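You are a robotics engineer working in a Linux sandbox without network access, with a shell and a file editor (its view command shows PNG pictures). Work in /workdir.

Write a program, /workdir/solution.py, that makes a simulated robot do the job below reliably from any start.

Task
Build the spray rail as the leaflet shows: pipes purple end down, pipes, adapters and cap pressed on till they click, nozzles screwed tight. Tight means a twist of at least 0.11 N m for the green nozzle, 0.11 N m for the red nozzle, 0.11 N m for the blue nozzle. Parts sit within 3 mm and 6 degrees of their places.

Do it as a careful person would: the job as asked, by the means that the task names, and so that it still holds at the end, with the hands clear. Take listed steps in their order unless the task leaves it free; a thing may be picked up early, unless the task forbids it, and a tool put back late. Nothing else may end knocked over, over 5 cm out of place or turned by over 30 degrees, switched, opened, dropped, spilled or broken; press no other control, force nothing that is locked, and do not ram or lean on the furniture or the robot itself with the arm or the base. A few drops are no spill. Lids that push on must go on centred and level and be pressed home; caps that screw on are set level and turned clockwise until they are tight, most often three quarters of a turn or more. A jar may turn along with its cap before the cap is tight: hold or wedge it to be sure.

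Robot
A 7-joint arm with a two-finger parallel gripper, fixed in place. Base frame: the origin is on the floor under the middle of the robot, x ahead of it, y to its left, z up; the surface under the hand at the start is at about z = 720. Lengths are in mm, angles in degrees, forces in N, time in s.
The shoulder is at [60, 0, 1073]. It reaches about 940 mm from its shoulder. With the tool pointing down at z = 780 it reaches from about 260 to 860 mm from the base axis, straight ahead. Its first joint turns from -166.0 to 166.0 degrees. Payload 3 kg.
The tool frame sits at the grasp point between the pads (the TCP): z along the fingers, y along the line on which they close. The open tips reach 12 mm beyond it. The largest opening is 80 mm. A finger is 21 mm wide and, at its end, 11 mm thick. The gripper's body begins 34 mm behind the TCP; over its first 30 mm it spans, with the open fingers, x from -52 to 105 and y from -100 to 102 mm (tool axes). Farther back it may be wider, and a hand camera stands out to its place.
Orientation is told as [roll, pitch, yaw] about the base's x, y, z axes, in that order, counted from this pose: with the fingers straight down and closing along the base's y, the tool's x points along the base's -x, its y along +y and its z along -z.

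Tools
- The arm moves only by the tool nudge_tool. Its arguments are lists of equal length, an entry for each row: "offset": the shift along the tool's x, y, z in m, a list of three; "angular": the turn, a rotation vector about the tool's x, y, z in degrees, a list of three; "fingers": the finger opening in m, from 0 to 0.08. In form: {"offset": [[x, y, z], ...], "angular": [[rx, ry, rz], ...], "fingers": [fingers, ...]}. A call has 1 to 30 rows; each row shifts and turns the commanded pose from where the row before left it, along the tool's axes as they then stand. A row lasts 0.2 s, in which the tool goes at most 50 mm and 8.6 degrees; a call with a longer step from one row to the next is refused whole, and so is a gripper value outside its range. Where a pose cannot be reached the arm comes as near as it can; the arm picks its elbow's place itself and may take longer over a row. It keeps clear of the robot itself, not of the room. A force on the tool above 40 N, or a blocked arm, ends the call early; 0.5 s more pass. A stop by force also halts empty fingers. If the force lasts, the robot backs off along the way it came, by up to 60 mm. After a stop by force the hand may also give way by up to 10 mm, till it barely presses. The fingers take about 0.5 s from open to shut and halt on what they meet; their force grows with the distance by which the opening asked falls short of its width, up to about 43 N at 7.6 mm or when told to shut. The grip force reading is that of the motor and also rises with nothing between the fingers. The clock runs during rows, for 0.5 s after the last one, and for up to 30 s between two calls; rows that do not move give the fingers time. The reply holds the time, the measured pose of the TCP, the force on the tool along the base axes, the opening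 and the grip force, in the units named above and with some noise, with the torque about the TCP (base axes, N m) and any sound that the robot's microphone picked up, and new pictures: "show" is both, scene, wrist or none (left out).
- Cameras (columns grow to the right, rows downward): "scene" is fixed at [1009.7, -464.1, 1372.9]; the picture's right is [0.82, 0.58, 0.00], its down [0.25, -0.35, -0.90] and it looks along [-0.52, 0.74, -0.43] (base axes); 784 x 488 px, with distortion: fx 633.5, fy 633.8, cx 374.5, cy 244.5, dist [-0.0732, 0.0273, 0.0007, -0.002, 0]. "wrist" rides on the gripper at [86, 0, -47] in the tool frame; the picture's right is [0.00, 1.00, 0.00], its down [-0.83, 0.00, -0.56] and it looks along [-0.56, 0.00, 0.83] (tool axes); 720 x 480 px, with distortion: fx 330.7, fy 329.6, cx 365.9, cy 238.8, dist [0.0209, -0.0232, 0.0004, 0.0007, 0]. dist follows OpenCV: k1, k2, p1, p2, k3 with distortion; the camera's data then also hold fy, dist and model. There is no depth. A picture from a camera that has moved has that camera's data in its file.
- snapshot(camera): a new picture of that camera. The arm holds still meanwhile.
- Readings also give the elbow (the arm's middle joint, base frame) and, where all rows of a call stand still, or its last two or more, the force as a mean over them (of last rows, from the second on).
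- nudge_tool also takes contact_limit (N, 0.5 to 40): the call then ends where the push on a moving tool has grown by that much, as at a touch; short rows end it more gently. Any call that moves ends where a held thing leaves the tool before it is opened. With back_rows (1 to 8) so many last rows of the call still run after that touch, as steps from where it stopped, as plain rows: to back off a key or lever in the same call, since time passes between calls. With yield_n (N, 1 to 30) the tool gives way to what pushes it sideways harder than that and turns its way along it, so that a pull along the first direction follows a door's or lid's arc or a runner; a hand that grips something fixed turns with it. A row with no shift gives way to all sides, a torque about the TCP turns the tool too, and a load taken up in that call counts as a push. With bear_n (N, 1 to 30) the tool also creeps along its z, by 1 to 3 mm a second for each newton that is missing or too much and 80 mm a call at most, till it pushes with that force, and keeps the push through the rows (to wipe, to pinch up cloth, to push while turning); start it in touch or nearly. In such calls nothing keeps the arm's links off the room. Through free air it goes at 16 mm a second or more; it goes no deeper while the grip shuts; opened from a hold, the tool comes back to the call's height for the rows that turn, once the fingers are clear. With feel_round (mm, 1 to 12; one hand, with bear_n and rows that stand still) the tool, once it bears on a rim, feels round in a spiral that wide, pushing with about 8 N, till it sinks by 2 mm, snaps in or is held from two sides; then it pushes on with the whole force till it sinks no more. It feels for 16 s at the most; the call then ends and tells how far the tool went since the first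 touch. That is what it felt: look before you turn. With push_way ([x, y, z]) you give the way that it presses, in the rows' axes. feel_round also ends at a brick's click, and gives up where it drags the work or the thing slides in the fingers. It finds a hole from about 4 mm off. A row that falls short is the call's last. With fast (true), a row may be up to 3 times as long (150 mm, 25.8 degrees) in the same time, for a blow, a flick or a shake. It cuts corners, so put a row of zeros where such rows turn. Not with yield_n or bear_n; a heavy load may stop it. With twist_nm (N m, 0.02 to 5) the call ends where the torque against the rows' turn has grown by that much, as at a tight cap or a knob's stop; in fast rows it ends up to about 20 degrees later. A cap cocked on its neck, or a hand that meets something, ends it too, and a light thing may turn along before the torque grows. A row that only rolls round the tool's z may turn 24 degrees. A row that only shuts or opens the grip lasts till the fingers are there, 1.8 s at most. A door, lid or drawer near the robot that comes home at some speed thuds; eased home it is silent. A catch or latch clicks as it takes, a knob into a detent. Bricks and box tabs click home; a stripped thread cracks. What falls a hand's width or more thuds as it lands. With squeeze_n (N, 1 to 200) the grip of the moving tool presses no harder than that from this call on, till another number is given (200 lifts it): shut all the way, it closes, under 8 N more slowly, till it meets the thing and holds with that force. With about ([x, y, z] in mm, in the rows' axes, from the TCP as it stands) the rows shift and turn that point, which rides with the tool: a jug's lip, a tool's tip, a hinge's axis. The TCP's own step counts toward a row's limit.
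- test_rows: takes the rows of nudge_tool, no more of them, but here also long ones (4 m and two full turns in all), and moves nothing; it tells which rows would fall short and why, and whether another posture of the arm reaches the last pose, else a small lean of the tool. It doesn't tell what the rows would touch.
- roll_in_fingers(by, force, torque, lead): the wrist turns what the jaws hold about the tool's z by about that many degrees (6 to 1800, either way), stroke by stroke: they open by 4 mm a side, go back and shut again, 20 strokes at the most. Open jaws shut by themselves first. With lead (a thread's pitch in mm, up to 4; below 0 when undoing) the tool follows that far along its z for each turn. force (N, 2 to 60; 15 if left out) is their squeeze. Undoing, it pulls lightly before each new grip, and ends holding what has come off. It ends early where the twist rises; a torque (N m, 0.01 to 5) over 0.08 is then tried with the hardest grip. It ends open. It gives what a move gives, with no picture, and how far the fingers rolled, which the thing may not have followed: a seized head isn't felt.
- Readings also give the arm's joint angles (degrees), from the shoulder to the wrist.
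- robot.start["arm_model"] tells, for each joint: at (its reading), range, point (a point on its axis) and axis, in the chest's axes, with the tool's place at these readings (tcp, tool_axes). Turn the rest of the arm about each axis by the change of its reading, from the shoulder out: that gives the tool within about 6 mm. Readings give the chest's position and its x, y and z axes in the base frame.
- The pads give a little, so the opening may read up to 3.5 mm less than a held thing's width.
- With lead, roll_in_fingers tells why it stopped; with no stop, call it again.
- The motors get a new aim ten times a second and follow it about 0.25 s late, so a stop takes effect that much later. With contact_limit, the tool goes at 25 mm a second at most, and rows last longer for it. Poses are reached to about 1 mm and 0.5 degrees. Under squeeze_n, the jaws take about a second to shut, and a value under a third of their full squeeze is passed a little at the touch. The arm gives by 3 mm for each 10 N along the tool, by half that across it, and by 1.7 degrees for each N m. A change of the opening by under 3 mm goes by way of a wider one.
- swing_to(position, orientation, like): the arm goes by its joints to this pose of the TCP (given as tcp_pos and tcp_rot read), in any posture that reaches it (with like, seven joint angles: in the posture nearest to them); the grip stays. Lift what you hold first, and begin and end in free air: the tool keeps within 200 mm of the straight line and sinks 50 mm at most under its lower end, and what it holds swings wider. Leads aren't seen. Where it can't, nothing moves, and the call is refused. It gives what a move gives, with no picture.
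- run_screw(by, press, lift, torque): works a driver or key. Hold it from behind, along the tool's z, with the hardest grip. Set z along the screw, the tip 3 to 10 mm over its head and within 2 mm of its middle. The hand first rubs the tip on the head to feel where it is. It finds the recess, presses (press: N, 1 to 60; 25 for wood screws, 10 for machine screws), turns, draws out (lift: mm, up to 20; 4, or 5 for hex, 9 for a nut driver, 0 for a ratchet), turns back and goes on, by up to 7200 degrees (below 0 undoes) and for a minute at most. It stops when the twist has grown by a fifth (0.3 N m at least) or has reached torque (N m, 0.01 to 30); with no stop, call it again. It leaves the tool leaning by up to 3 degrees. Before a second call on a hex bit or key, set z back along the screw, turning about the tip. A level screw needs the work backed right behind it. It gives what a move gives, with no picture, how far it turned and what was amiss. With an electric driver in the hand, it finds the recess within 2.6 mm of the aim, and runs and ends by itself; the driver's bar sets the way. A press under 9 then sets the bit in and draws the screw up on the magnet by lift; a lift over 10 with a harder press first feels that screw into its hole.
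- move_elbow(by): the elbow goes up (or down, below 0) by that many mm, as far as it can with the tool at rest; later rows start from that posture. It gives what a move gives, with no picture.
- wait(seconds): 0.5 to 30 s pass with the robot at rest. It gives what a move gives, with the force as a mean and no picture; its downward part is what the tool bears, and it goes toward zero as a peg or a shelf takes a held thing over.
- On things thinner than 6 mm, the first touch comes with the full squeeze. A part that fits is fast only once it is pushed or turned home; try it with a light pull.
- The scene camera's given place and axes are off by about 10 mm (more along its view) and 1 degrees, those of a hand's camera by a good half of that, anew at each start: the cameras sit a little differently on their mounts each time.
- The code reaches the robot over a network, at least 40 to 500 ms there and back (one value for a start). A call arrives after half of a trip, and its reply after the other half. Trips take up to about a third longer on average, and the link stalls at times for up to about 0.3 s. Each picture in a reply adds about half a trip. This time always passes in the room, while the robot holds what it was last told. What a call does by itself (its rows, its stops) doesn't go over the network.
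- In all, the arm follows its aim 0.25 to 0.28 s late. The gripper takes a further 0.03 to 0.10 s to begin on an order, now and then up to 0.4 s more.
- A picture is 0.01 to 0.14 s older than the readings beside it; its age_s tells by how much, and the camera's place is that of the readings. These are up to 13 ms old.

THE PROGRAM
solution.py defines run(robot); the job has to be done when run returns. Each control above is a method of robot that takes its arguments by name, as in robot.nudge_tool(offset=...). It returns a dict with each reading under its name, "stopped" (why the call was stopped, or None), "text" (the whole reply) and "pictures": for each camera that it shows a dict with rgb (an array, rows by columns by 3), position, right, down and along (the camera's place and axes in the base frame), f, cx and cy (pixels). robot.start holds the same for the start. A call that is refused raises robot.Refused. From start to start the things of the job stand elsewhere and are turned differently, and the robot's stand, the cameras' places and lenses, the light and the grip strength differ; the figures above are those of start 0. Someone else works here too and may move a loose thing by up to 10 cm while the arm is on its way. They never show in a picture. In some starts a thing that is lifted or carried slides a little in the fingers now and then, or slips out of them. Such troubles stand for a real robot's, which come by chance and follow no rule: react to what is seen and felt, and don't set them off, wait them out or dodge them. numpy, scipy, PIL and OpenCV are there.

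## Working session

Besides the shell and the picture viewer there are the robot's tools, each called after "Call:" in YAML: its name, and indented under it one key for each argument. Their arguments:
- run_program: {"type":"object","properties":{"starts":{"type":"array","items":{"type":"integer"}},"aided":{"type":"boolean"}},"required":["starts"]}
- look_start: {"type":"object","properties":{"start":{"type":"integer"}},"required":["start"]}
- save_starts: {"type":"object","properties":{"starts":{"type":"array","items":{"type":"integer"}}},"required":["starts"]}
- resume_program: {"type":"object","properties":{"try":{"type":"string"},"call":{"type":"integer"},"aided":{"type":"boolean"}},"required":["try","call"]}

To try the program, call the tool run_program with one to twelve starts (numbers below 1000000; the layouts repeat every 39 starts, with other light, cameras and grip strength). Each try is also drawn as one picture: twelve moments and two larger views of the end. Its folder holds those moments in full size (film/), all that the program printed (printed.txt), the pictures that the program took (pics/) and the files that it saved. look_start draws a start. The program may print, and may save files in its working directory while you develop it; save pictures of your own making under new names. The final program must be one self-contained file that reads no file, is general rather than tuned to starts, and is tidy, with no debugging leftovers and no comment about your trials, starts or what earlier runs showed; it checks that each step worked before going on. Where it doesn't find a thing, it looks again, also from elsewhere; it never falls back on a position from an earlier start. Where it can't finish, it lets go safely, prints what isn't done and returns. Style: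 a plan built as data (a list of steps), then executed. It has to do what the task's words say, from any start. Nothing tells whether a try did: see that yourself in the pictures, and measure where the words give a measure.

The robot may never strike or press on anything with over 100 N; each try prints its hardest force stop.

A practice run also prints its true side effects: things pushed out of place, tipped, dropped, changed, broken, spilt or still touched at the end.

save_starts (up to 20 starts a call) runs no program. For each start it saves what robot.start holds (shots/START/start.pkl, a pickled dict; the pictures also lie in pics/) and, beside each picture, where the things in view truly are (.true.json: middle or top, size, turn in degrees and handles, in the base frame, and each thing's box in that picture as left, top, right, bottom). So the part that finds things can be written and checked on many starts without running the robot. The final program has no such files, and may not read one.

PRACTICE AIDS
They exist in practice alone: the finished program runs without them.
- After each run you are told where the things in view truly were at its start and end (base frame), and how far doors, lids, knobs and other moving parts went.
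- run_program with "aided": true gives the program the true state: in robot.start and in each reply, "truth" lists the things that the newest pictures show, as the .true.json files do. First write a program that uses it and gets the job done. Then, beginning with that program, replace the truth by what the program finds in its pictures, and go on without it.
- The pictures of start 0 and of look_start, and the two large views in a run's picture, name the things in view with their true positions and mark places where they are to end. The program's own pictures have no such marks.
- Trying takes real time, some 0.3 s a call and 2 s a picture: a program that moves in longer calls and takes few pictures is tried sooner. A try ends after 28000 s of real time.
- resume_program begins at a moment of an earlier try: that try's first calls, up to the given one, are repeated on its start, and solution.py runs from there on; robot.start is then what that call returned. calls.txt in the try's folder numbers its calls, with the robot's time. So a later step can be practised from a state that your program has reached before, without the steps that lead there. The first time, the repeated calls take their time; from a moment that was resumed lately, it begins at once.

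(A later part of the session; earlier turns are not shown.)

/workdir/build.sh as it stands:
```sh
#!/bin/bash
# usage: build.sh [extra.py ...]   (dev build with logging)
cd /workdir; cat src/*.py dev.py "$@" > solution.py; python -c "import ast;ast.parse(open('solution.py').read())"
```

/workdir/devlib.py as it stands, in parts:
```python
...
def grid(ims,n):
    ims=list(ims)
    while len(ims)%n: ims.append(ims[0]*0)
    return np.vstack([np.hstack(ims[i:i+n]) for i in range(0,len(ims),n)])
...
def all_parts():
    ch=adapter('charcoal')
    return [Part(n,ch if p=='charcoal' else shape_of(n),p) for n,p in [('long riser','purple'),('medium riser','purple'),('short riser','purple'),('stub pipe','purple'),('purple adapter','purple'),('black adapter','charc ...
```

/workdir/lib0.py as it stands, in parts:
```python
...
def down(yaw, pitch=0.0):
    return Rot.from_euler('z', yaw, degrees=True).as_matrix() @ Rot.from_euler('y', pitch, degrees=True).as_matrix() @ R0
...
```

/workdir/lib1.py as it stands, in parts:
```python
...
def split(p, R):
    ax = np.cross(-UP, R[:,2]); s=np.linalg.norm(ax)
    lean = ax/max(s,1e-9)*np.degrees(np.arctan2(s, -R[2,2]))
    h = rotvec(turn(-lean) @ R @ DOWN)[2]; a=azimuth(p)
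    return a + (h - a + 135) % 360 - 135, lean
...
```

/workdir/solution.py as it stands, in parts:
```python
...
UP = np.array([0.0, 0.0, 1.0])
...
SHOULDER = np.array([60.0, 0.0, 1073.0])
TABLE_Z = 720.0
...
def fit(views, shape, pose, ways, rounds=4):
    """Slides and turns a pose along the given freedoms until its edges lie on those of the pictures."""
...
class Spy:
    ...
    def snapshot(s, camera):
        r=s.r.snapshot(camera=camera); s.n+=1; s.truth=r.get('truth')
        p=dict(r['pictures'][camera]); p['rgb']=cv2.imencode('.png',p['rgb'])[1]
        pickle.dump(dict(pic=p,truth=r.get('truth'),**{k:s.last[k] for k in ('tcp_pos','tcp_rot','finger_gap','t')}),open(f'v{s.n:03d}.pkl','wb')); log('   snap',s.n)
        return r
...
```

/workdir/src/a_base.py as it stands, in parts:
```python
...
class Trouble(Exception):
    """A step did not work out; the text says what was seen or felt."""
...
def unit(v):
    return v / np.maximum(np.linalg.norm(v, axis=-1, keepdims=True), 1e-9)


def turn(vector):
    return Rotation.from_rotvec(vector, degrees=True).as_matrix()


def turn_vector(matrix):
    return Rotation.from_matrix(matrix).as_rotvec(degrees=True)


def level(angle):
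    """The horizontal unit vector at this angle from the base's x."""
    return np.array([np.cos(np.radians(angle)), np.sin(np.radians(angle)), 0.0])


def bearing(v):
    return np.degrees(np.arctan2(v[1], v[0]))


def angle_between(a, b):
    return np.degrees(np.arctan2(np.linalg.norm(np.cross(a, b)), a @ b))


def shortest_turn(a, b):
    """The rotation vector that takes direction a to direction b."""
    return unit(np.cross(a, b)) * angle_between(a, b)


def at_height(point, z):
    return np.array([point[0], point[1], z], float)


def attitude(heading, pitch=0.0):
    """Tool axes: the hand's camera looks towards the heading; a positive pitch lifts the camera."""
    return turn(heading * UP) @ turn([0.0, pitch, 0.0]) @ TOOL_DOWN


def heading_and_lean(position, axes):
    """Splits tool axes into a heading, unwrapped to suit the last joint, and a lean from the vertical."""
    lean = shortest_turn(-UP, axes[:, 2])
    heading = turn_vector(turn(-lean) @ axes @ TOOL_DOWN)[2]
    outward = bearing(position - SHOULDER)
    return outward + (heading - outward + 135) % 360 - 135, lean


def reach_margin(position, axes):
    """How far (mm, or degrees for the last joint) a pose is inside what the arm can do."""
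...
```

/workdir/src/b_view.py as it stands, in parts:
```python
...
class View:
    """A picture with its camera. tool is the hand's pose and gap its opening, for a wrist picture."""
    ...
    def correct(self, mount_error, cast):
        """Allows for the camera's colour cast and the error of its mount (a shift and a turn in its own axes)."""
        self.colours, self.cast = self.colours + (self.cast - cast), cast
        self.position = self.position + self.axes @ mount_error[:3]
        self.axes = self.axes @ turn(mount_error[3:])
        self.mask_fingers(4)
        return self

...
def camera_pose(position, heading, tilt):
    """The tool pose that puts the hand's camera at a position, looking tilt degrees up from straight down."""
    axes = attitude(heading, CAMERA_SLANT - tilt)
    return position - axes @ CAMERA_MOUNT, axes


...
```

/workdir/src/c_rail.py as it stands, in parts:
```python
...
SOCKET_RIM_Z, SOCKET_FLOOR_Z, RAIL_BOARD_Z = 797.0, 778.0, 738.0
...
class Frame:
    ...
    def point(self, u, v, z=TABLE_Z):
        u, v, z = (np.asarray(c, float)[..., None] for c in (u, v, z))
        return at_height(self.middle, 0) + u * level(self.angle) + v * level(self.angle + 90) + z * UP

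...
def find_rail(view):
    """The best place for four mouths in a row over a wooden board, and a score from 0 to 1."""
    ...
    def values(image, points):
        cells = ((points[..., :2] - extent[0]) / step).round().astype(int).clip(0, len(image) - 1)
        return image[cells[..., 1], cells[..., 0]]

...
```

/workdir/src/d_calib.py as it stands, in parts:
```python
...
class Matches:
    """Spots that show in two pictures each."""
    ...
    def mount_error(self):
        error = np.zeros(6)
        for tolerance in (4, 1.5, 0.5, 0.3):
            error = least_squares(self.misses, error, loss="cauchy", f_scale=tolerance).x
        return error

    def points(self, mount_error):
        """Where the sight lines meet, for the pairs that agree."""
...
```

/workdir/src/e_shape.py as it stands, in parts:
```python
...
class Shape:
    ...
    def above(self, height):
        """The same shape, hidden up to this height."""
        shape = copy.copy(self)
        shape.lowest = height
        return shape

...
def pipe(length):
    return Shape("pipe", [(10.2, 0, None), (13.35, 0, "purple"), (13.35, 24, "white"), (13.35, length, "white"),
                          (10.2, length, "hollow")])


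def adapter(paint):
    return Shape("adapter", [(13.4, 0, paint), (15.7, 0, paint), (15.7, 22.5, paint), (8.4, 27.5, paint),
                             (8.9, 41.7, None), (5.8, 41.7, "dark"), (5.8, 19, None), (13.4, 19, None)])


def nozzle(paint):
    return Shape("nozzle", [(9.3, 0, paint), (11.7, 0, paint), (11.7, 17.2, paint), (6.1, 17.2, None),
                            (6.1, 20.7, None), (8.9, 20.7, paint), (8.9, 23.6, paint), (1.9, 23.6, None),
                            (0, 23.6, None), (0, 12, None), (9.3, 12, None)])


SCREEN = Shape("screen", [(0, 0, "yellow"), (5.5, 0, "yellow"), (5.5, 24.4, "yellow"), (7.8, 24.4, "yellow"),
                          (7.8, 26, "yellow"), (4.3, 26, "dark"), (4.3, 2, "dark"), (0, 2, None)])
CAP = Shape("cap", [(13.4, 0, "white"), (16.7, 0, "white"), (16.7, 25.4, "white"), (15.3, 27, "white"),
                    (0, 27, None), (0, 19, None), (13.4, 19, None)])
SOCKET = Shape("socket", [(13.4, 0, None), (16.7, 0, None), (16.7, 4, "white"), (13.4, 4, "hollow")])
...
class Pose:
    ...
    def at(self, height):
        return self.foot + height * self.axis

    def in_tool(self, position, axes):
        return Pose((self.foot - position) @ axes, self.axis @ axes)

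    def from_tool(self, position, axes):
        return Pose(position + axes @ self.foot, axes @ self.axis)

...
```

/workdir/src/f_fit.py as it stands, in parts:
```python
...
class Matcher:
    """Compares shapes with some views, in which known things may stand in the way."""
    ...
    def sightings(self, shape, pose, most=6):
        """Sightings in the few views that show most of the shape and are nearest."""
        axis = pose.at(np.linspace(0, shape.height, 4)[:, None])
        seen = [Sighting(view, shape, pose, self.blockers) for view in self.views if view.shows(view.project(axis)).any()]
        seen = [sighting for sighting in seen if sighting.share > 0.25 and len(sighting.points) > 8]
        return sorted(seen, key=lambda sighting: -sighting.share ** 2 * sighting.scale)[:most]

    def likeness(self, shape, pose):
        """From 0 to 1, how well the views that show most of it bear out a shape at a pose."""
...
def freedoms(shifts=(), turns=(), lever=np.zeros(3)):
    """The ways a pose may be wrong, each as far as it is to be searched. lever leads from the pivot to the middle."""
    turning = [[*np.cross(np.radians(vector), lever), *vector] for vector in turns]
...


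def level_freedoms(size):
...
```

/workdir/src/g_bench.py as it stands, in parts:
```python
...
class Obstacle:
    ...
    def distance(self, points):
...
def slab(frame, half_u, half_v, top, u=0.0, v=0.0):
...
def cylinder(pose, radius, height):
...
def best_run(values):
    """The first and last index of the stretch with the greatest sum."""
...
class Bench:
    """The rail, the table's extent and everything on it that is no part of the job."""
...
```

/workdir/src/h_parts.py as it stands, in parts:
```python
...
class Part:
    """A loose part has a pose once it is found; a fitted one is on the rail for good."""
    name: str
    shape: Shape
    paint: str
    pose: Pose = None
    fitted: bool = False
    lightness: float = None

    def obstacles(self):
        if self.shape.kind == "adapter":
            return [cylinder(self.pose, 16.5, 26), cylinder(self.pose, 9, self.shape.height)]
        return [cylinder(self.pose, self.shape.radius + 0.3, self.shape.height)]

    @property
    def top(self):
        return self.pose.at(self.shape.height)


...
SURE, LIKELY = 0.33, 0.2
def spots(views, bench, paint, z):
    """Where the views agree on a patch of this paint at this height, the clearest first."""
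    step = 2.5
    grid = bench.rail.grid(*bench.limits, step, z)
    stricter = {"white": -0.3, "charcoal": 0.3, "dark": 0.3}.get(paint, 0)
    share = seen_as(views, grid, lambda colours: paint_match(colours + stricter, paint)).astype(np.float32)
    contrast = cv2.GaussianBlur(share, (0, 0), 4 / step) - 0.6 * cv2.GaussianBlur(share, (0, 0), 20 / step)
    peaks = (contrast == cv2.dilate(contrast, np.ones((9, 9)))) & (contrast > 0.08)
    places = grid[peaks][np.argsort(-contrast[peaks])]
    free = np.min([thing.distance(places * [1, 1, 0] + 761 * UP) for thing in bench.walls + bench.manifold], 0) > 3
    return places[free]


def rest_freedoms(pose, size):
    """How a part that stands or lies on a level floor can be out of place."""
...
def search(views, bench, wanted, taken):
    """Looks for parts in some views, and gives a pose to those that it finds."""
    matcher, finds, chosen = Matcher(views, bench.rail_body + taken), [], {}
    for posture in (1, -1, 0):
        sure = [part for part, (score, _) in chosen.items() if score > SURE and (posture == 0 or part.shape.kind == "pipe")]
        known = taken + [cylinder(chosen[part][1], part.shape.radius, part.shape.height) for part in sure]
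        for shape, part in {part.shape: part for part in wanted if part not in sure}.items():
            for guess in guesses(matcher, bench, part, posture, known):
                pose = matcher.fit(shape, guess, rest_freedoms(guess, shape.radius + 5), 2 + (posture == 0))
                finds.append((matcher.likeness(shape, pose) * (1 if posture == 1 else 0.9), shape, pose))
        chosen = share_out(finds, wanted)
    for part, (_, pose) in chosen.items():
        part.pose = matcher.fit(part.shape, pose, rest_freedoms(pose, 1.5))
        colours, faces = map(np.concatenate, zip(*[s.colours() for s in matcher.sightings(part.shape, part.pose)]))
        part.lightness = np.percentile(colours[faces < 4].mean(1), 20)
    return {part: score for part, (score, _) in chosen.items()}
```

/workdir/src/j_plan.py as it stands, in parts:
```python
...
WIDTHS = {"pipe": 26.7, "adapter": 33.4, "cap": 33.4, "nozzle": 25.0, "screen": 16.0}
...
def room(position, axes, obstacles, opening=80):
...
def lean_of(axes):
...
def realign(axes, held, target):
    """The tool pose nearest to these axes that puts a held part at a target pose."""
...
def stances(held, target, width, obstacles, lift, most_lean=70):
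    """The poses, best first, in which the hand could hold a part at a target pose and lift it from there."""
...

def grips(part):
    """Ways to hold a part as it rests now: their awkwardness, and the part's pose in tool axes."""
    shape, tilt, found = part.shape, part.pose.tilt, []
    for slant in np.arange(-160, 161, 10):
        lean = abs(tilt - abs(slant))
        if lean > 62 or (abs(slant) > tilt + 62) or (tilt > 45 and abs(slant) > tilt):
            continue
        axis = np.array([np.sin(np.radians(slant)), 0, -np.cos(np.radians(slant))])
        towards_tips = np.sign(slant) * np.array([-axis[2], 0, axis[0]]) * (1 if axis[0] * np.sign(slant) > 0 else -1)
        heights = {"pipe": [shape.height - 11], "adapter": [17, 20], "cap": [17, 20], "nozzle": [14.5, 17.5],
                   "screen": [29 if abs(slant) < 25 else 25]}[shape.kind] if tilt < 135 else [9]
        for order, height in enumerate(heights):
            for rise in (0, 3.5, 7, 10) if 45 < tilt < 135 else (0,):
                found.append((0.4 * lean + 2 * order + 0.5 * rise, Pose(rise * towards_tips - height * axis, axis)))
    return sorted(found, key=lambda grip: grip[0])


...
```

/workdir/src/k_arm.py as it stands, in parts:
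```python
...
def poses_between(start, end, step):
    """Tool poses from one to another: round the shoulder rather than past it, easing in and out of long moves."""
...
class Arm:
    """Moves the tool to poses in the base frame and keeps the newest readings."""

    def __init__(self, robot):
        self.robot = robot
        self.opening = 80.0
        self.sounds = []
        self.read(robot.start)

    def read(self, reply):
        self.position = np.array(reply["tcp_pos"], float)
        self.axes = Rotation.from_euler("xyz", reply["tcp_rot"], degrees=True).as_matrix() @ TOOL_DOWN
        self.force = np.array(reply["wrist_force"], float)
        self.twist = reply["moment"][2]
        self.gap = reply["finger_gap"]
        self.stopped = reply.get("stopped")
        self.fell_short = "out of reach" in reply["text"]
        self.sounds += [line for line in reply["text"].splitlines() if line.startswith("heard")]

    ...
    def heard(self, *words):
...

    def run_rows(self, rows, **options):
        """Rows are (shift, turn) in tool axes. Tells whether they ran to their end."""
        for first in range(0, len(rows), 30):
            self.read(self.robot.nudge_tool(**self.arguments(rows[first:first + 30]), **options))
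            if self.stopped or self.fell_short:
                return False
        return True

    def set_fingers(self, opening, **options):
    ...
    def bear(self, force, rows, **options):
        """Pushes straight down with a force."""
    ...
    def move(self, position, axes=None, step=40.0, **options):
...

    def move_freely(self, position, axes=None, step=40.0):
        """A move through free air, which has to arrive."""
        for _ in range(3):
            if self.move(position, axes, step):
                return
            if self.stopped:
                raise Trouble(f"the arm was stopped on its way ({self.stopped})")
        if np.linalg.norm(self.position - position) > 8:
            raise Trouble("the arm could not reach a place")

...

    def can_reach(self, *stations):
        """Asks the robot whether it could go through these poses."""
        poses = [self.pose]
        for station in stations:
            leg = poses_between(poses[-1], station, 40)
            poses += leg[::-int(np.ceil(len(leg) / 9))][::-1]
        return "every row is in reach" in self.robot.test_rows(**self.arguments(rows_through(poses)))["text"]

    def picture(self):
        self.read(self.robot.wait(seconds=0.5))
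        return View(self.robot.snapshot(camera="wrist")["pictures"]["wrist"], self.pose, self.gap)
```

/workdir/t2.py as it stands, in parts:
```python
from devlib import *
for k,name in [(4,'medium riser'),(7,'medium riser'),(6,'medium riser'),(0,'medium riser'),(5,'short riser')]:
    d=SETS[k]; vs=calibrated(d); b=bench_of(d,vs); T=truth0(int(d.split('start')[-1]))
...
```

```bash
cd /workdir; python - <<'E'
import re
p='src/j_plan.py'; s=open(p).read()
s=s[:s.index('def grips(part):')]+'''def slant_cost(lean):
    return 0.3 * lean + lean ** 2 / 100


def grips(part):
    """Ways to hold a part as it rests now, the easiest first: their awkwardness, and the part's pose in tool axes."""
    shape, tilt, found = part.shape, part.pose.tilt, []
    lying, inverted = 45 < tilt < 135, tilt >= 135
    for slant in np.arange(-180, 180, 10):
        lean = abs(tilt - abs(slant))
        if lean > 62 or (lying and abs(slant) > 75):
            continue
        axis = np.array([np.sin(np.radians(slant)), 0, -np.cos(np.radians(slant))])
        towards_tips = np.sign(slant) * np.array([-axis[2], 0, axis[0]])
        heights = {"pipe": [shape.height - 11], "adapter": [17, 20], "cap": [17, 20], "nozzle": [14.5, 17.5],
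                   "screen": [29 if abs(slant) < 25 else 25]}[shape.kind]
        for order, height in enumerate([9] if inverted else heights):
            for rise in (0, 3.5, 7, 10) if lying else (0,):
                grip = Pose(rise * towards_tips - height * axis, axis)
                found.append((slant_cost(lean) + 2 * order + 0.5 * rise, grip))
    return sorted(found, key=lambda grip: grip[0])


def eased(grip, angle):
    """A grip as if the part stood this much nearer to the line of the fingers."""
    return Pose(grip.foot, turn(angle * unit(shortest_turn(grip.axis, -UP))) @ grip.axis)


def turning_range(position, obstacles, opening):
    """The highest and lowest heading of the widest sweep that the upright hand can make at a place."""
    headings = bearing(position - SHOULDER) + np.arange(-100, 191, 5)
    free = [reach_margin(position, attitude(heading)) > 0 and room(position, attitude(heading), obstacles, opening) > 2
            for heading in headings]
    first, last = best_run(np.where(free, 1, -100))
    if last - first < 7:
        raise Trouble("there is no room to turn the hand")
    return headings[last - 1], headings[first]


'''
open(p,'w').write(s)

p='src/h_parts.py'; s=open(p).read()
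s=s.replace('''    """A loose part has a pose once it is found; a fitted one is on the rail for good."""''','''    """A loose part has a pose once it is found, and a grip instead while it is held."""''')
s=s.replace('''    pose: Pose = None
    fitted''','''    pose: Pose = None
    grip: Pose = None
    fitted''')
open(p,'w').write(s)
E
cat > src/l_scene.py <<'E'
# ---------------------------------------------------------------- keeping track of the bench

# Camera places for a survey: u, v, height over the table, heading from the rail's v, tilt from straight down.
SURVEY = [(-230, -290, 330, 0, 20), (-270, -30, 350, -70, 15), (-20, -120, 340, -50, 0), (0, -340, 300, 0, 45),
          (230, -290, 330, 10, 20), (280, -50, 350, 80, 15), (150, 80, 350, 160, 15), (-150, 80, 350, 160, 15),
          (-60, -120, 350, 90, 30), (0, -130, 280, 0, 30)]
LOOKING_Z = 970.0


def raised(position, axes, z):
    """A pose lifted to a height, or as near to it as the arm reaches."""
    while z > position[2] and reach_margin(at_height(position, z), axes) < 0:
        z -= 5
    return at_height(position, max(z, position[2])), axes


class Scene:
    """What is known of the bench and of each part, the looking that keeps it true, and the ways across it."""

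    def __init__(self, arm, parts):
        self.arm, self.parts = arm, parts
        self.calibration = None
        self.bench = None

    @property
    def load(self):
        return next((part for part in self.parts if part.grip), None)

    def missing(self):
        return [part for part in self.parts if not part.pose and not part.grip]

    def loose(self):
        return [part for part in self.parts if part.pose and not part.fitted]

    def part_obstacles(self, *without):
        return [thing for part in self.parts if part.pose and part not in without for thing in part.obstacles()]

    def obstacles(self, *without):
        return self.bench.obstacles + self.part_obstacles(*without)

    def matcher(self, views, *without):
        return Matcher(views, self.bench.rail_body + self.part_obstacles(*without))

    def is_open_way(self, poses):
        """Whether the hand and its load pass everything, and stay above all that may be moved meanwhile."""
        tallest = max([RAIL_BOARD_Z + 60] + [RAIL_BOARD_Z + part.shape.height for part in self.parts if not part.fitted])
        obstacles, load = self.obstacles() + [slab(self.bench.rail, 2000, 2000, tallest - 8)], self.load
        for position, axes in poses:
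            if room(position, axes, obstacles, self.arm.opening or 35) < 12:
                return False
            if load:
                core = load.grip.from_tool(position, axes).at(np.linspace(0, load.shape.height, 6)[:, None])
                if min(thing.distance(core).min() for thing in obstacles) < load.shape.radius + 8:
                    return False
        return True

    def go_over(self, position, axes):
        """Rises as far as needed and crosses to above a pose."""
        for z in np.arange(800, 1200, 15):
            start, end = raised(*self.arm.pose, z), raised(position, axes, z)
            if self.is_open_way([start] + poses_between(start, end, 25)):
                break
        else:
            raise Trouble("there is no open way across the bench")
        if start[0][2] > self.arm.position[2] + 1:
            self.arm.move_freely(*start, step=30)
        self.arm.move_freely(*end)

    def go_to(self, position, axes):
        self.go_over(position, axes)
        if self.arm.position[2] > position[2] + 8:
            self.arm.move_freely(position, axes, step=25)

    def look(self):
        view = self.arm.picture()
        return view.correct(*self.calibration) if self.calibration else view

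    def look_from(self, camera, heading, tilt):
        """A wrist picture from as near to a viewpoint high over the work as the arm reaches."""
        outward = bearing(camera - SHOULDER)
        heading = outward + np.clip((heading - outward + 135) % 360 - 135, -90, 180)
        easy = at_height(SHOULDER + 480 * level(outward), camera[2])
        for share in np.linspace(0, 1, 21):
            position, axes = camera_pose(camera + share * (easy - camera), heading, tilt)
            position[2] = max(position[2], LOOKING_Z)
            if reach_margin(position, axes) > 5 and (not self.bench or room(position, axes, self.obstacles()) > 15):
                break
        (self.go_to if self.bench else self.arm.move_freely)(position, axes)
        return self.look()

    def survey_views(self, rail, shift=0.0):
        return [self.look_from(rail.point(u + shift, v, TABLE_Z + height), rail.angle + 90 + heading, tilt)
                for u, v, height, heading, tilt in SURVEY]

    def find_rail_roughly(self):
        """Looks where the fixed camera shows the rail, and failing that all round."""
        score, rail = find_rail(View(self.arm.robot.start["pictures"]["scene"]))
        viewpoints = [(rail.point(0, -150, TABLE_Z + 350), rail.angle + 90)] if rail else []
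        viewpoints += [(at_height(480 * level(angle), TABLE_Z + 350), angle) for angle in (60, 30, 0, -30, -60)]
        for camera, heading in viewpoints:
            view = self.look_from(camera, heading, 15)
            score, rail = find_rail(view)
            if score > 0.65:
                return view, rail
        raise Trouble("the rail is nowhere in view")

    def survey(self):
        """Calibrates the hand's camera, measures the bench and finds the parts."""
        first, rail = self.find_rail_roughly()
        views = [first] + self.survey_views(rail)
        matches = Matches(views)
        self.calibration = (matches.mount_error(), np.median([view.cast for view in views], 0))
        views = [view.correct(*self.calibration) for view in views]
        self.bench = Bench(views, rail, matches.points(self.calibration[0]))
        self.search(views)
        if self.missing():
            self.search(self.survey_views(self.bench.rail, 70))

    def search(self, views):
        search(views, self.bench, self.missing(), self.part_obstacles())
        twins = [part for part in self.loose() if part.paint == "charcoal"]
        if len(twins) == 2 and twins[0].lightness > twins[1].lightness:
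            twins[0].pose, twins[1].pose = twins[1].pose, twins[0].pose
            twins[0].lightness, twins[1].lightness = twins[1].lightness, twins[0].lightness

    def find(self, part, near):
        """Looks for a part from three sides of where it was last, and then all over the bench."""
        part.pose = part.grip = None
        self.arm.opening = 80
        outward = bearing(near - SHOULDER)
        self.search([self.look_from(at_height(near, TABLE_Z + 330) - 110 * level(heading), heading, 12)
                     for heading in outward + np.array([-80, 40, 160])])
        for shift in (0, 70):
            if not part.pose:
                self.search(self.survey_views(self.bench.rail, shift))

    def check(self):
        """Takes a picture and follows the loose parts that it shows well. Tells whether all were still there."""
        view, gone = self.look(), []
        for part in self.loose():
            matcher = self.matcher([view], part)
            if any(seen.share > 0.7 and seen.scale > 0.8 for seen in matcher.sightings(part.shape, part.pose)):
                pose = matcher.fit(part.shape, part.pose, rest_freedoms(part.pose, 3))
                score = matcher.likeness(part.shape, pose)
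                if score < 0.14:
                    gone.append((part, part.pose.at(part.shape.height / 2)))
                elif score > LIKELY and np.linalg.norm(view.position - pose.foot) < 260:
                    part.pose = pose
        for part, _ in gone:
            part.pose = None
        for part, place in gone:
            if not part.pose:
                self.find(part, place)
        return not gone

    def free_spots(self, near):
        """Places on the table with room all round and in easy reach, the best first."""
        (left, right), (front, _) = self.bench.limits
        places = self.bench.rail.grid((left + 100, right - 100), (front + 70, 60), 20, TABLE_Z).reshape(-1, 3)
        things = [thing for thing in self.obstacles() if thing.top > TABLE_Z + 1]
        space = np.min([thing.distance(places + z * UP) for thing in things for z in (5, 40)], 0)
        stretch = np.abs(np.linalg.norm((places - SHOULDER)[:, :2], axis=1) - 500)
        cost = np.maximum(130 - space, 0) + np.maximum(stretch - 90, 0) + 0.05 * np.linalg.norm(places - near, axis=1)
        spots = []
        for index in np.argsort(cost):
            if space[index] > 45 and all(np.linalg.norm(places[index] - spot) > 90 for spot in spots):
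                spots.append(places[index])
        return spots[:3]


E
cat > src/m_hand.py <<'E'
# ---------------------------------------------------------------- fetching parts

HOVER = 40.0


@dataclass
class Carry:
    """How to take a part somewhere: the grip, the hand's stances at both ends, and the pose that is aimed at."""
    cost: float
    grip: Pose
    pick: Stance
    place: Stance
    target: Pose
    easing: float


class Hand:
    """Takes hold of parts, carries them and lets them go."""

    def __init__(self, arm, scene):
        self.arm, self.scene = arm, scene

    def reachable(self, options):
        """The first of the best few stances that the arm can get into and out of."""
        return next((stance for stance in options[:5] if self.arm.can_reach(
            raised(stance.position, stance.axes, stance.position[2] + 130), (stance.position, stance.axes))), None)

    def plan(self, part, targets, most_lean, most_easing=0.0):
        """The least awkward way to take a part to one of some poses, if there is any."""
        obstacles, width, best = self.scene.obstacles(part), WIDTHS[part.shape.kind], None
        for grip_cost, grip in grips(part):
            endings = [(target, easing, abs(angle_between(grip.axis, -UP) - easing - target.tilt))
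                       for target in targets for easing in np.unique([0, most_easing / 2, most_easing])]
            endings = [(grip_cost + slant_cost(lean) + 2 * easing, target, easing)
                       for target, easing, lean in endings if lean <= most_lean + 0.1]
            picks = None
            for cost, target, easing in sorted(endings, key=lambda ending: ending[0]):
                if best and cost >= best.cost:
                    break
                picks = stances(grip, part.pose, width, obstacles, 130) if picks is None else picks
                places = picks and stances(eased(grip, easing), target, width, obstacles, 60)
                if places and not (best and cost + picks[0].cost + places[0].cost >= best.cost):
                    pick, place = self.reachable(picks), self.reachable(places)
                    if pick and place and not (best and cost + pick.cost + place.cost >= best.cost):
                        best = Carry(cost + pick.cost + place.cost, grip, pick, place, target, easing)
        return best

    def holds(self, part):
        width = WIDTHS[part.shape.kind]
        return self.arm.opening == 0 and 0.5 * width < self.arm.gap < width + 2.5

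    def take(self, part, grip, stance):
        """Goes to a part, looks at it twice on the way down and shuts the fingers on it."""
        arm, scene = self.arm, self.scene
        scene.go_over(stance.position + 110 * UP, stance.axes)
        arm.opening = stance.opening
        for height in (55, 0):
            if not scene.check():
                raise Trouble("something has been moved")
            position, axes = realign(stance.axes, grip, part.pose)
            if height:
                arm.settle(position + height * UP, axes, 1.5)
        arm.settle(position + 22 * UP, axes, 1.5, contact_limit=4)
        arm.settle(position, axes, 1.0, contact_limit=4)
        self.shut_on(part)

    def shut_on(self, part):
        self.arm.set_fingers(0, squeeze_n=15 if part.shape.kind == "screen" else 200)
        if not self.holds(part):
            raise Trouble(f"the fingers shut to {self.arm.gap:.0f} mm")
        grip = part.pose.in_tool(*self.arm.pose)
        part.grip, part.pose = Pose(grip.foot * [1, 0, 1], unit(grip.axis * [1, 0, 1])), None

    def lift(self):
        """Draws the held part straight up, off any peg."""
        if not self.arm.move(self.arm.position + 26 * UP, step=5, contact_limit=12):
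            raise Trouble("it did not come up freely")

    def hover(self, part, pose, axes, easing=0.0):
        """Holds the part above a pose and sees how it sits in the fingers. Gives the picture."""
        self.scene.go_to(*realign(axes, eased(part.grip, easing), Pose(pose.at(0) + HOVER * UP, pose.axis)))
        view = self.scene.look()
        if not self.holds(part):
            raise Trouble("it is no longer in the fingers")
        matcher, (position, axes), shape = Matcher([view]), self.arm.pose, part.shape
        expected, fits = part.grip.from_tool(position, axes), []
        across = np.cross(axes[:, 1], expected.axis)
        lever = expected.at(shape.height / 2) - position
        for sideways, lengthways, tilt, bonus in ((2, 0.5, 2, 0.04), (5, 8, 8, 0.0), (10, 16, 30, -0.04)):
            ways = freedoms([sideways * across, lengthways * expected.axis], [tilt * axes[:, 1]], lever)
            pose = matcher.fit(shape, expected, ways, 4)
            fits.append((matcher.likeness(shape, pose) + bonus, pose))
        score, pose = max(fits, key=lambda fit: fit[0])
        if score < LIKELY:
            raise Trouble("it does not sit properly in the fingers")
        part.grip = pose.in_tool(position, axes)
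        return view

    def let_go(self, part, opening):
        """Opens the fingers where they are and rises clear of the part."""
        part.pose, part.grip = part.grip.from_tool(*self.arm.pose), None
        self.arm.set_fingers(opening)
        self.arm.move_freely(self.arm.position + 55 * UP, step=12)

    def set_down(self, part, target, stance, easing):
        """Puts the held part on the table and sees where it has come to rest."""
        self.hover(part, target, stance.axes, easing)
        position, axes = realign(stance.axes, eased(part.grip, easing), target)
        self.arm.move_freely(position + 20 * UP, axes, step=10)
        self.arm.move(position - 2 * UP * (target.tilt < 45), axes, step=1.5, contact_limit=2.5)
        self.let_go(part, stance.opening)
        part.pose = Pose(at_height(part.pose.foot, TABLE_Z + part.shape.radius * (target.tilt > 45)), target.axis)
        self.scene.check()

    def restage(self, part):
        """Moves a part to a free place, upright, or lying if it stood on its head. Tells whether it could."""
        shape = part.shape
        rests = [(0, UP)] if part.pose.tilt < 135 else [(18, level(angle)) for angle in range(0, 360, 45)]
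        most_easing = 0.4 * np.degrees(np.arctan2(2 * shape.corners[1, 0], shape.height)) * (part.pose.tilt > 45)
        for spot in self.scene.free_spots(part.pose.foot):
            carry = self.plan(part, [Pose(spot + z * UP, axis) for z, axis in rests], 62, most_easing)
            if carry:
                self.take(part, carry.grip, carry.pick)
                self.lift()
                self.set_down(part, carry.target, carry.place, carry.easing)
                return True
        return False

    def make_room_round(self, part):
        neighbours = [(np.linalg.norm(other.pose.foot - part.pose.foot), other) for other in self.scene.loose()]
        neighbours = sorted([pair for pair in neighbours if pair[1] is not part], key=lambda pair: pair[0])
        if not any(distance < 130 and self.restage(other) for distance, other in neighbours):
            raise Trouble("the hand has no room to take it")

    def fetch(self, part, seat, most_lean):
        """Takes a part in a grip that suits its seat, moving it or its neighbours first if need be."""
        for _ in range(4):
            carry = self.plan(part, [seat], most_lean)
            if carry:
                self.take(part, carry.grip, carry.pick)
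                self.lift()
                return carry.place
            if not self.restage(part):
                self.make_room_round(part)
        raise Trouble("it cannot be taken in a grip that suits its place")


E
python - <<'E'
p='/workdir/src/k_arm.py'; s=open(p).read()
a=s.index('    def move_freely'); b=s.index('    def can_reach')
s=s[:a]+'''    def move_freely(self, position, axes=None, step=40.0, **options):
        """A move through free air, which has to arrive."""
        for _ in range(3):
            if self.move(position, axes, step, **options):
                return
            if self.stopped:
                raise Trouble(f"the arm was stopped on its way ({self.stopped})")
        if np.linalg.norm(self.position - position) > 8:
            raise Trouble("the arm could not reach a place")

    def settle(self, position, axes, tolerance=0.6, **options):
        """Moves to a pose and corrects what the joints' friction leaves."""
        for _ in range(5):
            self.move_freely(position, axes, 4 if options else 15, **options)
            miss = position - self.position
            if np.linalg.norm(miss * [1, 1, 0.6]) < tolerance and np.linalg.norm(turn_vector(self.axes.T @ axes)) < 0.7:
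                break

'''+s[b:]
open(p,'w').write(s)
E
cat > src/n_work.py <<'E'
# ---------------------------------------------------------------- fitting parts

# How far a part's foot goes below the top of the one under it, and how far the hand may lean to fit it.
SEAT_DEPTHS = {"pipe": 19.0, "adapter": 18.7, "cap": 19.0, "screen": 24.4, "nozzle": 11.6}
MOST_LEAN = {"pipe": 30, "adapter": 50, "cap": 50, "screen": 60, "nozzle": 50}
THREAD_LENGTH = 4.0
TIGHT_TWIST = 0.165


@dataclass
class Joint:
    """A part, the one that it goes on or into, and its pose when it is home."""
    part: Part
    mate: Part
    seat: Pose

    @property
    def depth(self):
        return SEAT_DEPTHS[self.part.shape.kind]


def upper_end(part):
    """The end of a fitted part that stays in sight."""
    return part.shape.above(part.shape.height - {"pipe": 28, "screen": 2}.get(part.shape.kind, 50))


class Fitter:
    """Puts parts on the rail."""

    def __init__(self, arm, scene):
        self.arm, self.scene, self.hand = arm, scene, Hand(arm, scene)

    def height_left(self, joint):
        """How far the held part is above its seat."""
        return joint.part.grip.from_tool(*self.arm.pose).foot[2] - joint.seat.foot[2]

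    def sight_mate(self, joint, view):
        """Moves a joint's seat to where a picture shows the part under it."""
        part, mate = joint.part, joint.mate
        held = [cylinder(part.grip.from_tool(*view.tool), part.shape.radius + 1, part.shape.height)]
        matcher = Matcher([view], held)
        pose = matcher.fit(upper_end(mate), mate.pose, level_freedoms(2.5))
        if matcher.likeness(upper_end(mate), pose) > LIKELY:
            joint.seat = Pose(at_height(pose.foot, joint.seat.foot[2]), UP)

    def offer(self, joint):
        """Fetches a part and lowers it into its place until it meets resistance. Gives the hand's stance."""
        arm, part = self.arm, joint.part
        kind = part.shape.kind
        release = {"screen": 9.0, "nozzle": THREAD_LENGTH}.get(kind, 0.0)
        stance = self.hand.fetch(part, Pose(joint.seat.at(release), UP), MOST_LEAN[kind])
        self.sight_mate(joint, self.hand.hover(part, Pose(joint.seat.at(joint.depth), UP), stance.axes))
        position, axes = realign(stance.axes, part.grip, joint.seat)
        arm.settle(position + (joint.depth + 12) * UP, axes, 1.5)
        arm.settle(position + (joint.depth + 3) * UP, axes)
        arm.sounds.clear()
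        arm.move(position + (release - 2 * (kind != "screen")) * UP, step=1.5, contact_limit=2.5 if kind == "screen" else 4)
        if self.height_left(joint) > joint.depth - 2.5:
            arm.bear(8, 3, feel_round=4)
            self.ease_off()
        if not self.hand.holds(part):
            raise Trouble("it left the fingers")
        if self.height_left(joint) > joint.depth - 2.5:
            raise Trouble("it did not go in")
        return stance

    def ease_off(self):
        self.arm.bear(1.5, 8)

    def seen_above_seat(self, joint):
        """How far above its seat a picture shows a part that was let go; None if it isn't there."""
        part, shape = joint.part, upper_end(joint.part)
        matcher = Matcher([self.scene.look()])
        pose = matcher.fit(shape, Pose(joint.seat.at(joint.depth / 2), UP), freedoms([(joint.depth / 2 + 4) * UP]))
        score = matcher.likeness(shape, matcher.fit(shape, pose, freedoms(2 * np.eye(3))))
        height = pose.foot[2] - joint.seat.foot[2]
        part.pose = Pose(joint.seat.at(height), UP)
        return height if score > LIKELY else None

    def confirm(self, joint, highest):
        height = self.seen_above_seat(joint)
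        if height is None:
            raise Trouble("it is not to be seen in its place")
        if height > highest:
            raise Trouble(f"it stands {height:.1f} mm too high")

    def press(self, joint):
        """Presses a pipe, an adapter or the cap on till it clicks."""
        stance = self.offer(joint)
        for force in (20, 32):
            self.arm.bear(force, 10)
            if self.arm.heard("snap", "click"):
                break
        self.ease_off()
        if not self.arm.heard("snap", "click"):
            raise Trouble("it did not click")
        self.hand.let_go(joint.part, stance.opening)
        self.confirm(joint, 2.5)

    def drop(self, joint):
        """Lets a screen slide into its adapter."""
        stance = self.offer(joint)
        self.hand.let_go(joint.part, stance.opening)
        self.confirm(joint, 2.5)

    def screw(self, joint):
        """Sets a nozzle on its thread, runs it down stroke by stroke and tightens it."""
        arm, part = self.arm, joint.part
        stance = self.offer(joint)
        arm.bear(5, 6)
        self.ease_off()
        self.hand.let_go(part, stance.opening)
        self.confirm(joint, THREAD_LENGTH + 2.5)
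        opening, place = WIDTHS["nozzle"] + 12, joint.seat.at(14.5)
        first, last = turning_range(place, self.scene.obstacles(part), opening)
        arm.opening = opening
        self.scene.go_to(place + 40 * UP, attitude(first))
        turned, seated = 0.0, False
        while not seated:
            if turned > 1700:
                raise Trouble("it keeps turning without getting tight")
            self.grip_nozzle(joint, place + max(THREAD_LENGTH - turned / 240, 0) * UP, first)
            count = int(np.ceil((first - last) / 15))
            arm.bear(4, 3)
            seated = not arm.run_rows([([0, 0, 0], [0, 0, (first - last) / count])] * count, bear_n=4, twist_nm=0.085)
            turned += first - heading_and_lean(*arm.pose)[0]
            self.ease_off()
            part.pose, part.grip = part.grip.from_tool(*arm.pose), None
            arm.set_fingers(opening)
        self.grip_nozzle(joint, place, first)
        self.tighten(first - last)
        self.hand.let_go(part, opening)
        self.confirm(joint, 2.0)

    def grip_nozzle(self, joint, position, heading):
        arm = self.arm
        back = heading - heading_and_lean(*arm.pose)[0]
        count = int(np.ceil(abs(back) / 22))
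        arm.run_rows([([0, 0, 0], [0, 0, -back / max(count, 1)])] * count)
        arm.settle(position, attitude(heading), 0.7)
        joint.part.pose = Pose(position - 14.5 * UP, UP)
        self.hand.shut_on(joint.part)

    def tighten(self, sweep):
        """Turns the held nozzle in small steps. Pressing on it keeps the adapter from turning along."""
        arm, twists = self.arm, []
        arm.bear(24, 10)
        while len(twists) < 3 or np.mean(twists[-3:]) < TIGHT_TWIST:
            if 4 * (len(twists) + 1) > min(sweep, 72):
                break
            arm.run_rows([([0, 0, 0], [0, 0, 2])] * 2, bear_n=24)
            twists.append(arm.twist)
        self.ease_off()
        if np.mean(twists[-5:]) < 0.125:
            raise Trouble(f"it took a twist of only {np.mean(twists[-5:]):.2f} N m")

    def recover(self, part):
        """After a trouble: frees the hand, and finds out where the part is now."""
        arm, hand, load = self.arm, self.hand, self.scene.load
        near = arm.position
        if load and hand.holds(load):
            hand.lift()
            spot = Pose(self.scene.free_spots(near)[0], UP)
            options = stances(load.grip, spot, WIDTHS[load.shape.kind], self.scene.obstacles(), 60)
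            if options:
                return hand.set_down(load, spot, options[0], 0)
        arm.set_fingers(max(arm.opening, arm.gap + 12))
        if load:
            load.grip = None
        arm.move(arm.position + 60 * UP, step=10)
        if not part.pose or part.pose.foot[2] > RAIL_BOARD_Z + 30:
            self.scene.find(part, near)


# ---------------------------------------------------------------- the plan

@dataclass(frozen=True)
class Step:
    """What to do with a part, and at which socket, counted from the inlet."""
    action: str
    part: str
    socket: int


PLAN = [
    Step("press", "short riser", 1), Step("press", "long riser", 0),
    Step("press", "stub pipe", 3), Step("press", "medium riser", 2),
    Step("press", "purple adapter", 1), Step("press", "black adapter", 0), Step("press", "grey adapter", 2),
    Step("drop", "first screen", 0), Step("drop", "second screen", 1), Step("drop", "third screen", 2),
    Step("screw", "red nozzle", 1), Step("screw", "blue nozzle", 2), Step("screw", "green nozzle", 0),
    Step("press", "flush cap", 3),
]
ATTEMPTS = 6


def kit():
    """The parts by name. Of the two charcoal adapters, the darker is listed first."""
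    charcoal = adapter("charcoal")
    parts = [Part(name, pipe(length), "purple")
             for name, length in (("long riser", 125), ("medium riser", 100), ("short riser", 75), ("stub pipe", 52))]
    parts += [Part("purple adapter", adapter("purple"), "purple"), Part("black adapter", charcoal, "charcoal"),
              Part("grey adapter", charcoal, "charcoal"), Part("flush cap", CAP, "white")]
    parts += [Part(f"{paint} nozzle", nozzle(paint), paint) for paint in ("red", "green", "blue")]
    parts += [Part(f"{number} screen", SCREEN, "yellow") for number in ("first", "second", "third")]
    return {part.name: part for part in parts}


def joints_of(plan, parts, bench):
    """For each step, the joint that it makes. A nozzle's seat is counted from the screen, but it goes on the adapter."""
    tops = [Part("socket", SOCKET, "white", Pose(at_height(floor, SOCKET_RIM_Z - SOCKET.height), UP))
            for floor in bench.sockets]
    heights, joints = [SOCKET_RIM_Z] * len(tops), []
    for step in plan:
        part = parts[step.part]
        seat = Pose(at_height(bench.sockets[step.socket], heights[step.socket] - SEAT_DEPTHS[part.shape.kind]), UP)
        joints.append(Joint(part, tops[step.socket], seat))
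        heights[step.socket] = seat.foot[2] + part.shape.height
        if part.shape.kind != "screen":
            tops[step.socket] = part
    return joints


def execute(step, joint, fitter):
    for _ in range(ATTEMPTS):
        try:
            if not joint.part.pose:
                fitter.scene.find(joint.part, joint.seat.foot)
            if not joint.part.pose:
                break
            getattr(fitter, step.action)(joint)
            joint.part.pose, joint.part.fitted = joint.seat, True
            return
        except Trouble as trouble:
            print(f"{step.part}: {trouble}")
            fitter.recover(joint.part)
    raise Trouble(f"the {step.part} could not be fitted")


def run(robot):
    arm, parts = Arm(robot), kit()
    scene = Scene(arm, list(parts.values()))
    try:
        scene.survey()
        fitter = Fitter(arm, scene)
        for step, joint in zip(PLAN, joints_of(PLAN, parts, scene.bench)):
            execute(step, joint, fitter)
    except Trouble as trouble:
        print(f"Stopped: {trouble}")
    arm.set_fingers(max(arm.opening, 40))
    arm.move(*raised(*arm.pose, 1050), step=20)
    left = [step.part for step in PLAN if not parts[step.part].fitted]
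    print(f"Not done: {', '.join(left)}" if left else "The spray rail is built.")
E
cat > dev.py <<'E'


import builtins, pickle, sys, time, traceback
def log(*a): builtins.print(*a, file=open('log.txt','a'))
def print(*a): builtins.print(*a); log('##', *a)
def _who(n=3):
    f=sys._getframe(2); names=[]
    while f and len(names)<n:
        if f.f_code.co_name not in ('run_rows','_rd','move','f','<genexpr>','<listcomp>'): names.append(f.f_code.co_name)
        f=f.f_back
    return '<'.join(names)
_read = Arm.read
def _rd(self, r):
    _read(self, r)
    extra = [l[:130].replace('the force on the tool changed by as much as was asked; the commanded pose now lies on the row\'s line, as far along as the tool go','CONTACT') for l in r['text'].split('\n') if not l.startswith(('t:','tcp_','wrist_f','moment','finger_','joint','elbow','chest','mean'))]
    log('c%d t%.1f' % (getattr(self.robot,'calls',0), r['t']), _who(), r['tcp_pos'], r['tcp_rot'], 'F', r['wrist_force'], 'Mz', r['moment'][2], 'gap', r['finger_gap'], extra if extra else '')
    return r
Arm.read = _rd
SPY=[None]
class Spy:
    def __init__(s, robot): s.r=robot; s.n=0; s.calls=0; s.last=robot.start; s.truth=robot.start.get('truth'); SPY[0]=s
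    def __getattr__(s, k):
        v=getattr(s.r,k)
        if k in ('nudge_tool','wait','test_rows'):
            def f(**kw):
                s.calls+=1; r=v(**kw)
                if k!='test_rows': s.last=r
                elif 'every row is in reach' not in r['text']: log('   test_rows:', r['text'][:260].replace('\n',' '))
                return r
            return f
        return v
    def snapshot(s, camera):
        r=s.r.snapshot(camera=camera); s.n+=1; s.calls+=1; s.truth=r.get('truth')
        p=dict(r['pictures'][camera]); p['rgb']=cv2.imencode('.png',p['rgb'])[1]
        sc=SCENE[0]
        state={q.name:(q.pose and (q.pose.foot,q.pose.axis),q.grip and (q.grip.foot,q.grip.axis),q.fitted) for q in sc.parts} if sc else None
        pickle.dump(dict(pic=p,truth=r.get('truth'),state=state,who=_who(4),cal=sc and sc.calibration,**{k:s.last[k] for k in ('tcp_pos','tcp_rot','finger_gap','t')}),open(f'v{s.n:03d}.pkl','wb')); log('   snap',s.n)
        return r
SCENE=[None]
def r1(x): return np.round(x,1).tolist()
def true_of(name, near):
    key='screen' if 'screen' in name else name
    c=[t for t in (SPY[0].truth or []) if key in t['name'] and 'board' not in t['name']]
    if not c: return ''
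    t=min(c,key=lambda t:np.linalg.norm(np.array(t['centre'])-near)); return 'TRUE %s tilt %s err %s'%(t['centre'],t['tilt'],r1(near-t['centre']))
def wrap(cls,name,after):
    old=getattr(cls,name)
    def f(self,*a,**k):
        t=time.process_time(); r=old(self,*a,**k); after(self,r,time.process_time()-t,*a,**k); return r
    setattr(cls,name,f)
def _init(self,r,t,*a): SCENE[0]=self
wrap(Scene,'__init__',_init)
def _searched(self,r,t,views):
    log('   SEARCH cpu %.0f'%t,'missing',[p.name for p in self.missing()])
    for p in self.loose(): log('      ',p.name,r1(p.pose.at(p.shape.height/2)),'tilt %.0f'%p.pose.tilt,'light %.2f'%(p.lightness or 0))
wrap(Scene,'search',_searched)
def _surveyed(self,r,t):
    b=self.bench; log('   BENCH',r1(b.rail.middle),r1(b.rail.angle),r1(b.limits),r1(b.sockets[:,:2]),np.round(self.calibration[0],2))
    pickle.dump(dict(b.__dict__,rail=(b.rail.middle,b.rail.angle),**{k:[(o.middle,o.axes,o.half,o.radius) for o in v] for k,v in b.__dict__.items() if isinstance(v,list)}),open('bench.pk','wb'))
wrap(Scene,'survey',_surveyed)
def _like(self,r,t,shape,pose):
    w=_who(2)
    if any(k in w for k in ('check','hover','sight_mate','seen_above')) and 'search' not in w: LIKES.append('%s %.2f'%(shape.kind[:3],r))
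LIKES=[]
wrap(Matcher,'likeness',_like)
def likes():
    s=' '.join(LIKES); LIKES.clear(); return s
wrap(Scene,'check',lambda self,r,t: log('   CHECK',r,likes()))
def _plan(self,c,t,part,*a,**k):
    log('   PLAN',part.name,'cpu %.1f'%t, c and 'cost %.1f grip %s slant %.0f easing %.0f pick h%.0f lean %.0f open %.0f place h%.0f lean %.0f open %.0f'%(c.cost,r1(c.grip.foot),angle_between(c.grip.axis,-UP),c.easing,heading_and_lean(c.pick.position,c.pick.axes)[0],lean_of(c.pick.axes),c.pick.opening,heading_and_lean(c.place.position,c.place.axes)[0],lean_of(c.place.axes),c.place.opening))
wrap(Hand,'plan',_plan)
def _shut(self,r,t,part):
    if 'grip_nozzle' not in _who(3): log('   GRIP',part.name,r1(part.grip.foot),r1(100*part.grip.axis),true_of(part.name,part.grip.from_tool(*self.arm.pose).at(part.shape.height/2)))
wrap(Hand,'shut_on',_shut)
def _hov(self,r,t,part,*a):
    log('   HELD',part.name,r1(part.grip.foot),r1(100*part.grip.axis),likes(),true_of(part.name,part.grip.from_tool(*self.arm.pose).at(part.shape.height/2)))
wrap(Hand,'hover',_hov)
wrap(Fitter,'sight_mate',lambda self,r,t,j,v: log('   MATE',r1(j.seat.foot),'moved',r1((j.seat.foot-j.mate.pose.foot)[:2]),likes()))
wrap(Fitter,'seen_above_seat',lambda self,r,t,j: log('   ABOVE',j.part.name,r and round(r,1),likes(),true_of(j.part.name,j.seat.at(j.part.shape.height/2))))
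_run=run
def run(robot):
    try: _run(Spy(robot))
    except Exception: log(traceback.format_exc()); raise
E
./build.sh && echo ok
```

```text
ok
```

Call:
run_program:
  starts: [0]
  aided: true

```text
start 0: the program ran to its end; ended at 376 s after 227 calls; force stops 0; side effects: none; picture: runs/015_start0/film.png
truly, at the start (base frame, mm): yellow screen middle [656.0, 458.0, 733.0], turned -30.0 degrees; yellow screen middle [364.0, 451.0, 733.0], turned 51.0 degrees; yellow screen middle [741.0, 476.0, 733.0], turned -130.0 degrees; long riser middle [339.0, 847.0, 792.0], turned -50.0 degrees; short riser middle [97.0, 757.0, 757.0], turned 99.0 degrees; medium riser middle [426.0, 673.0, 770.0], turned -76.0 degrees; stub pipe middle [328.0, 366.0, 746.0], turned -171.0 degrees; black adapter middle [515.0, 609.0, 741.0], turned -25.0 degrees; purple adapter middle [415.0, 420.0, 741.0], turned 105.0 degrees; grey adapter middle [307.0, 537.0, 741.0], turned 112.0 degrees; green nozzle middle [656.0, 259.0, 731.0], turned 88.0 degrees; red nozzle middle [444.0, 292.0, 731.0], turned 46.0 degrees; blue nozzle middle [358.0, 566.0, 731.0], turned 107.0 degrees; flush cap middle [479.0, 389.0, 733.0], turned -48.0 degrees; screen board middle [594.0, 318.0, 729.0], turned -45.0 degrees
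truly, at the end (base frame, mm): yellow screen middle [656.0, 458.0, 733.0], turned -30.0 degrees; yellow screen middle [364.0, 451.0, 733.0], turned 51.0 degrees; yellow screen middle [741.0, 476.0, 733.0], turned -130.0 degrees; long riser middle [353.0, 658.0, 841.0], turned 170.0 degrees; short riser middle [417.0, 594.0, 816.0], turned 59.0 degrees; medium riser middle [426.0, 673.0, 770.0], turned -76.0 degrees; stub pipe middle [544.0, 467.0, 804.0], turned 161.0 degrees; black adapter middle [515.0, 609.0, 741.0], turned -25.0 degrees; purple adapter middle [415.0, 420.0, 741.0], turned 105.0 degrees; grey adapter middle [307.0, 537.0, 741.0], turned 112.0 degrees; green nozzle middle [656.0, 259.0, 731.0], turned 88.0 degrees; red nozzle middle [444.0, 292.0, 731.0], turned 46.0 degrees; blue nozzle middle [358.0, 566.0, 731.0], turned 107.0 degrees; flush cap middle [479.0, 389.0, 733.0], turned -48.0 degrees; spray rail leaflet middle [615.0, 742.0, 853.0], turned -40.0 degrees; peg board middle [266.0, 785.0, 733.0], turned -50.0 degrees
medium riser: the arm was stopped on its way (stopped in row 6: the force on the tool changed by as much as was asked; the commanded pose now lies on the row's line, as far along as the tool got)
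medium riser: the arm was stopped on its way (stopped in row 6: the force on the tool changed by as much as was asked; the commanded pose now lies on the row's line, as far along as the tool got)
medium riser: the arm was stopped on its way (stopped in row 6: the force on the tool changed by as much as was asked; the commanded pose now lies on the row's line, as far along as the tool got)
medium riser: the arm was stopped on its way (stopped in row 5: the force on the tool changed by as much as was asked; the commanded pose now lies on the row's line, as far along as the tool got)
medium riser: the arm was stopped on its way (stopped in row 6: the force on the tool changed by as much as was asked; the commanded pose now lies on the row's line, as far along as the tool got)
medium riser: the arm was stopped on its way (stopped in row 6: the force on the tool changed by as much as was asked; the commanded pose now lies on the row's line, as far along as the tool got)
Stopped: the medium riser could not be fitted
Not done: medium riser, purple adapter, black adapter, grey adapter, first screen, second screen, third screen, red nozzle, blue nozzle, green nozzle, flush cap
```

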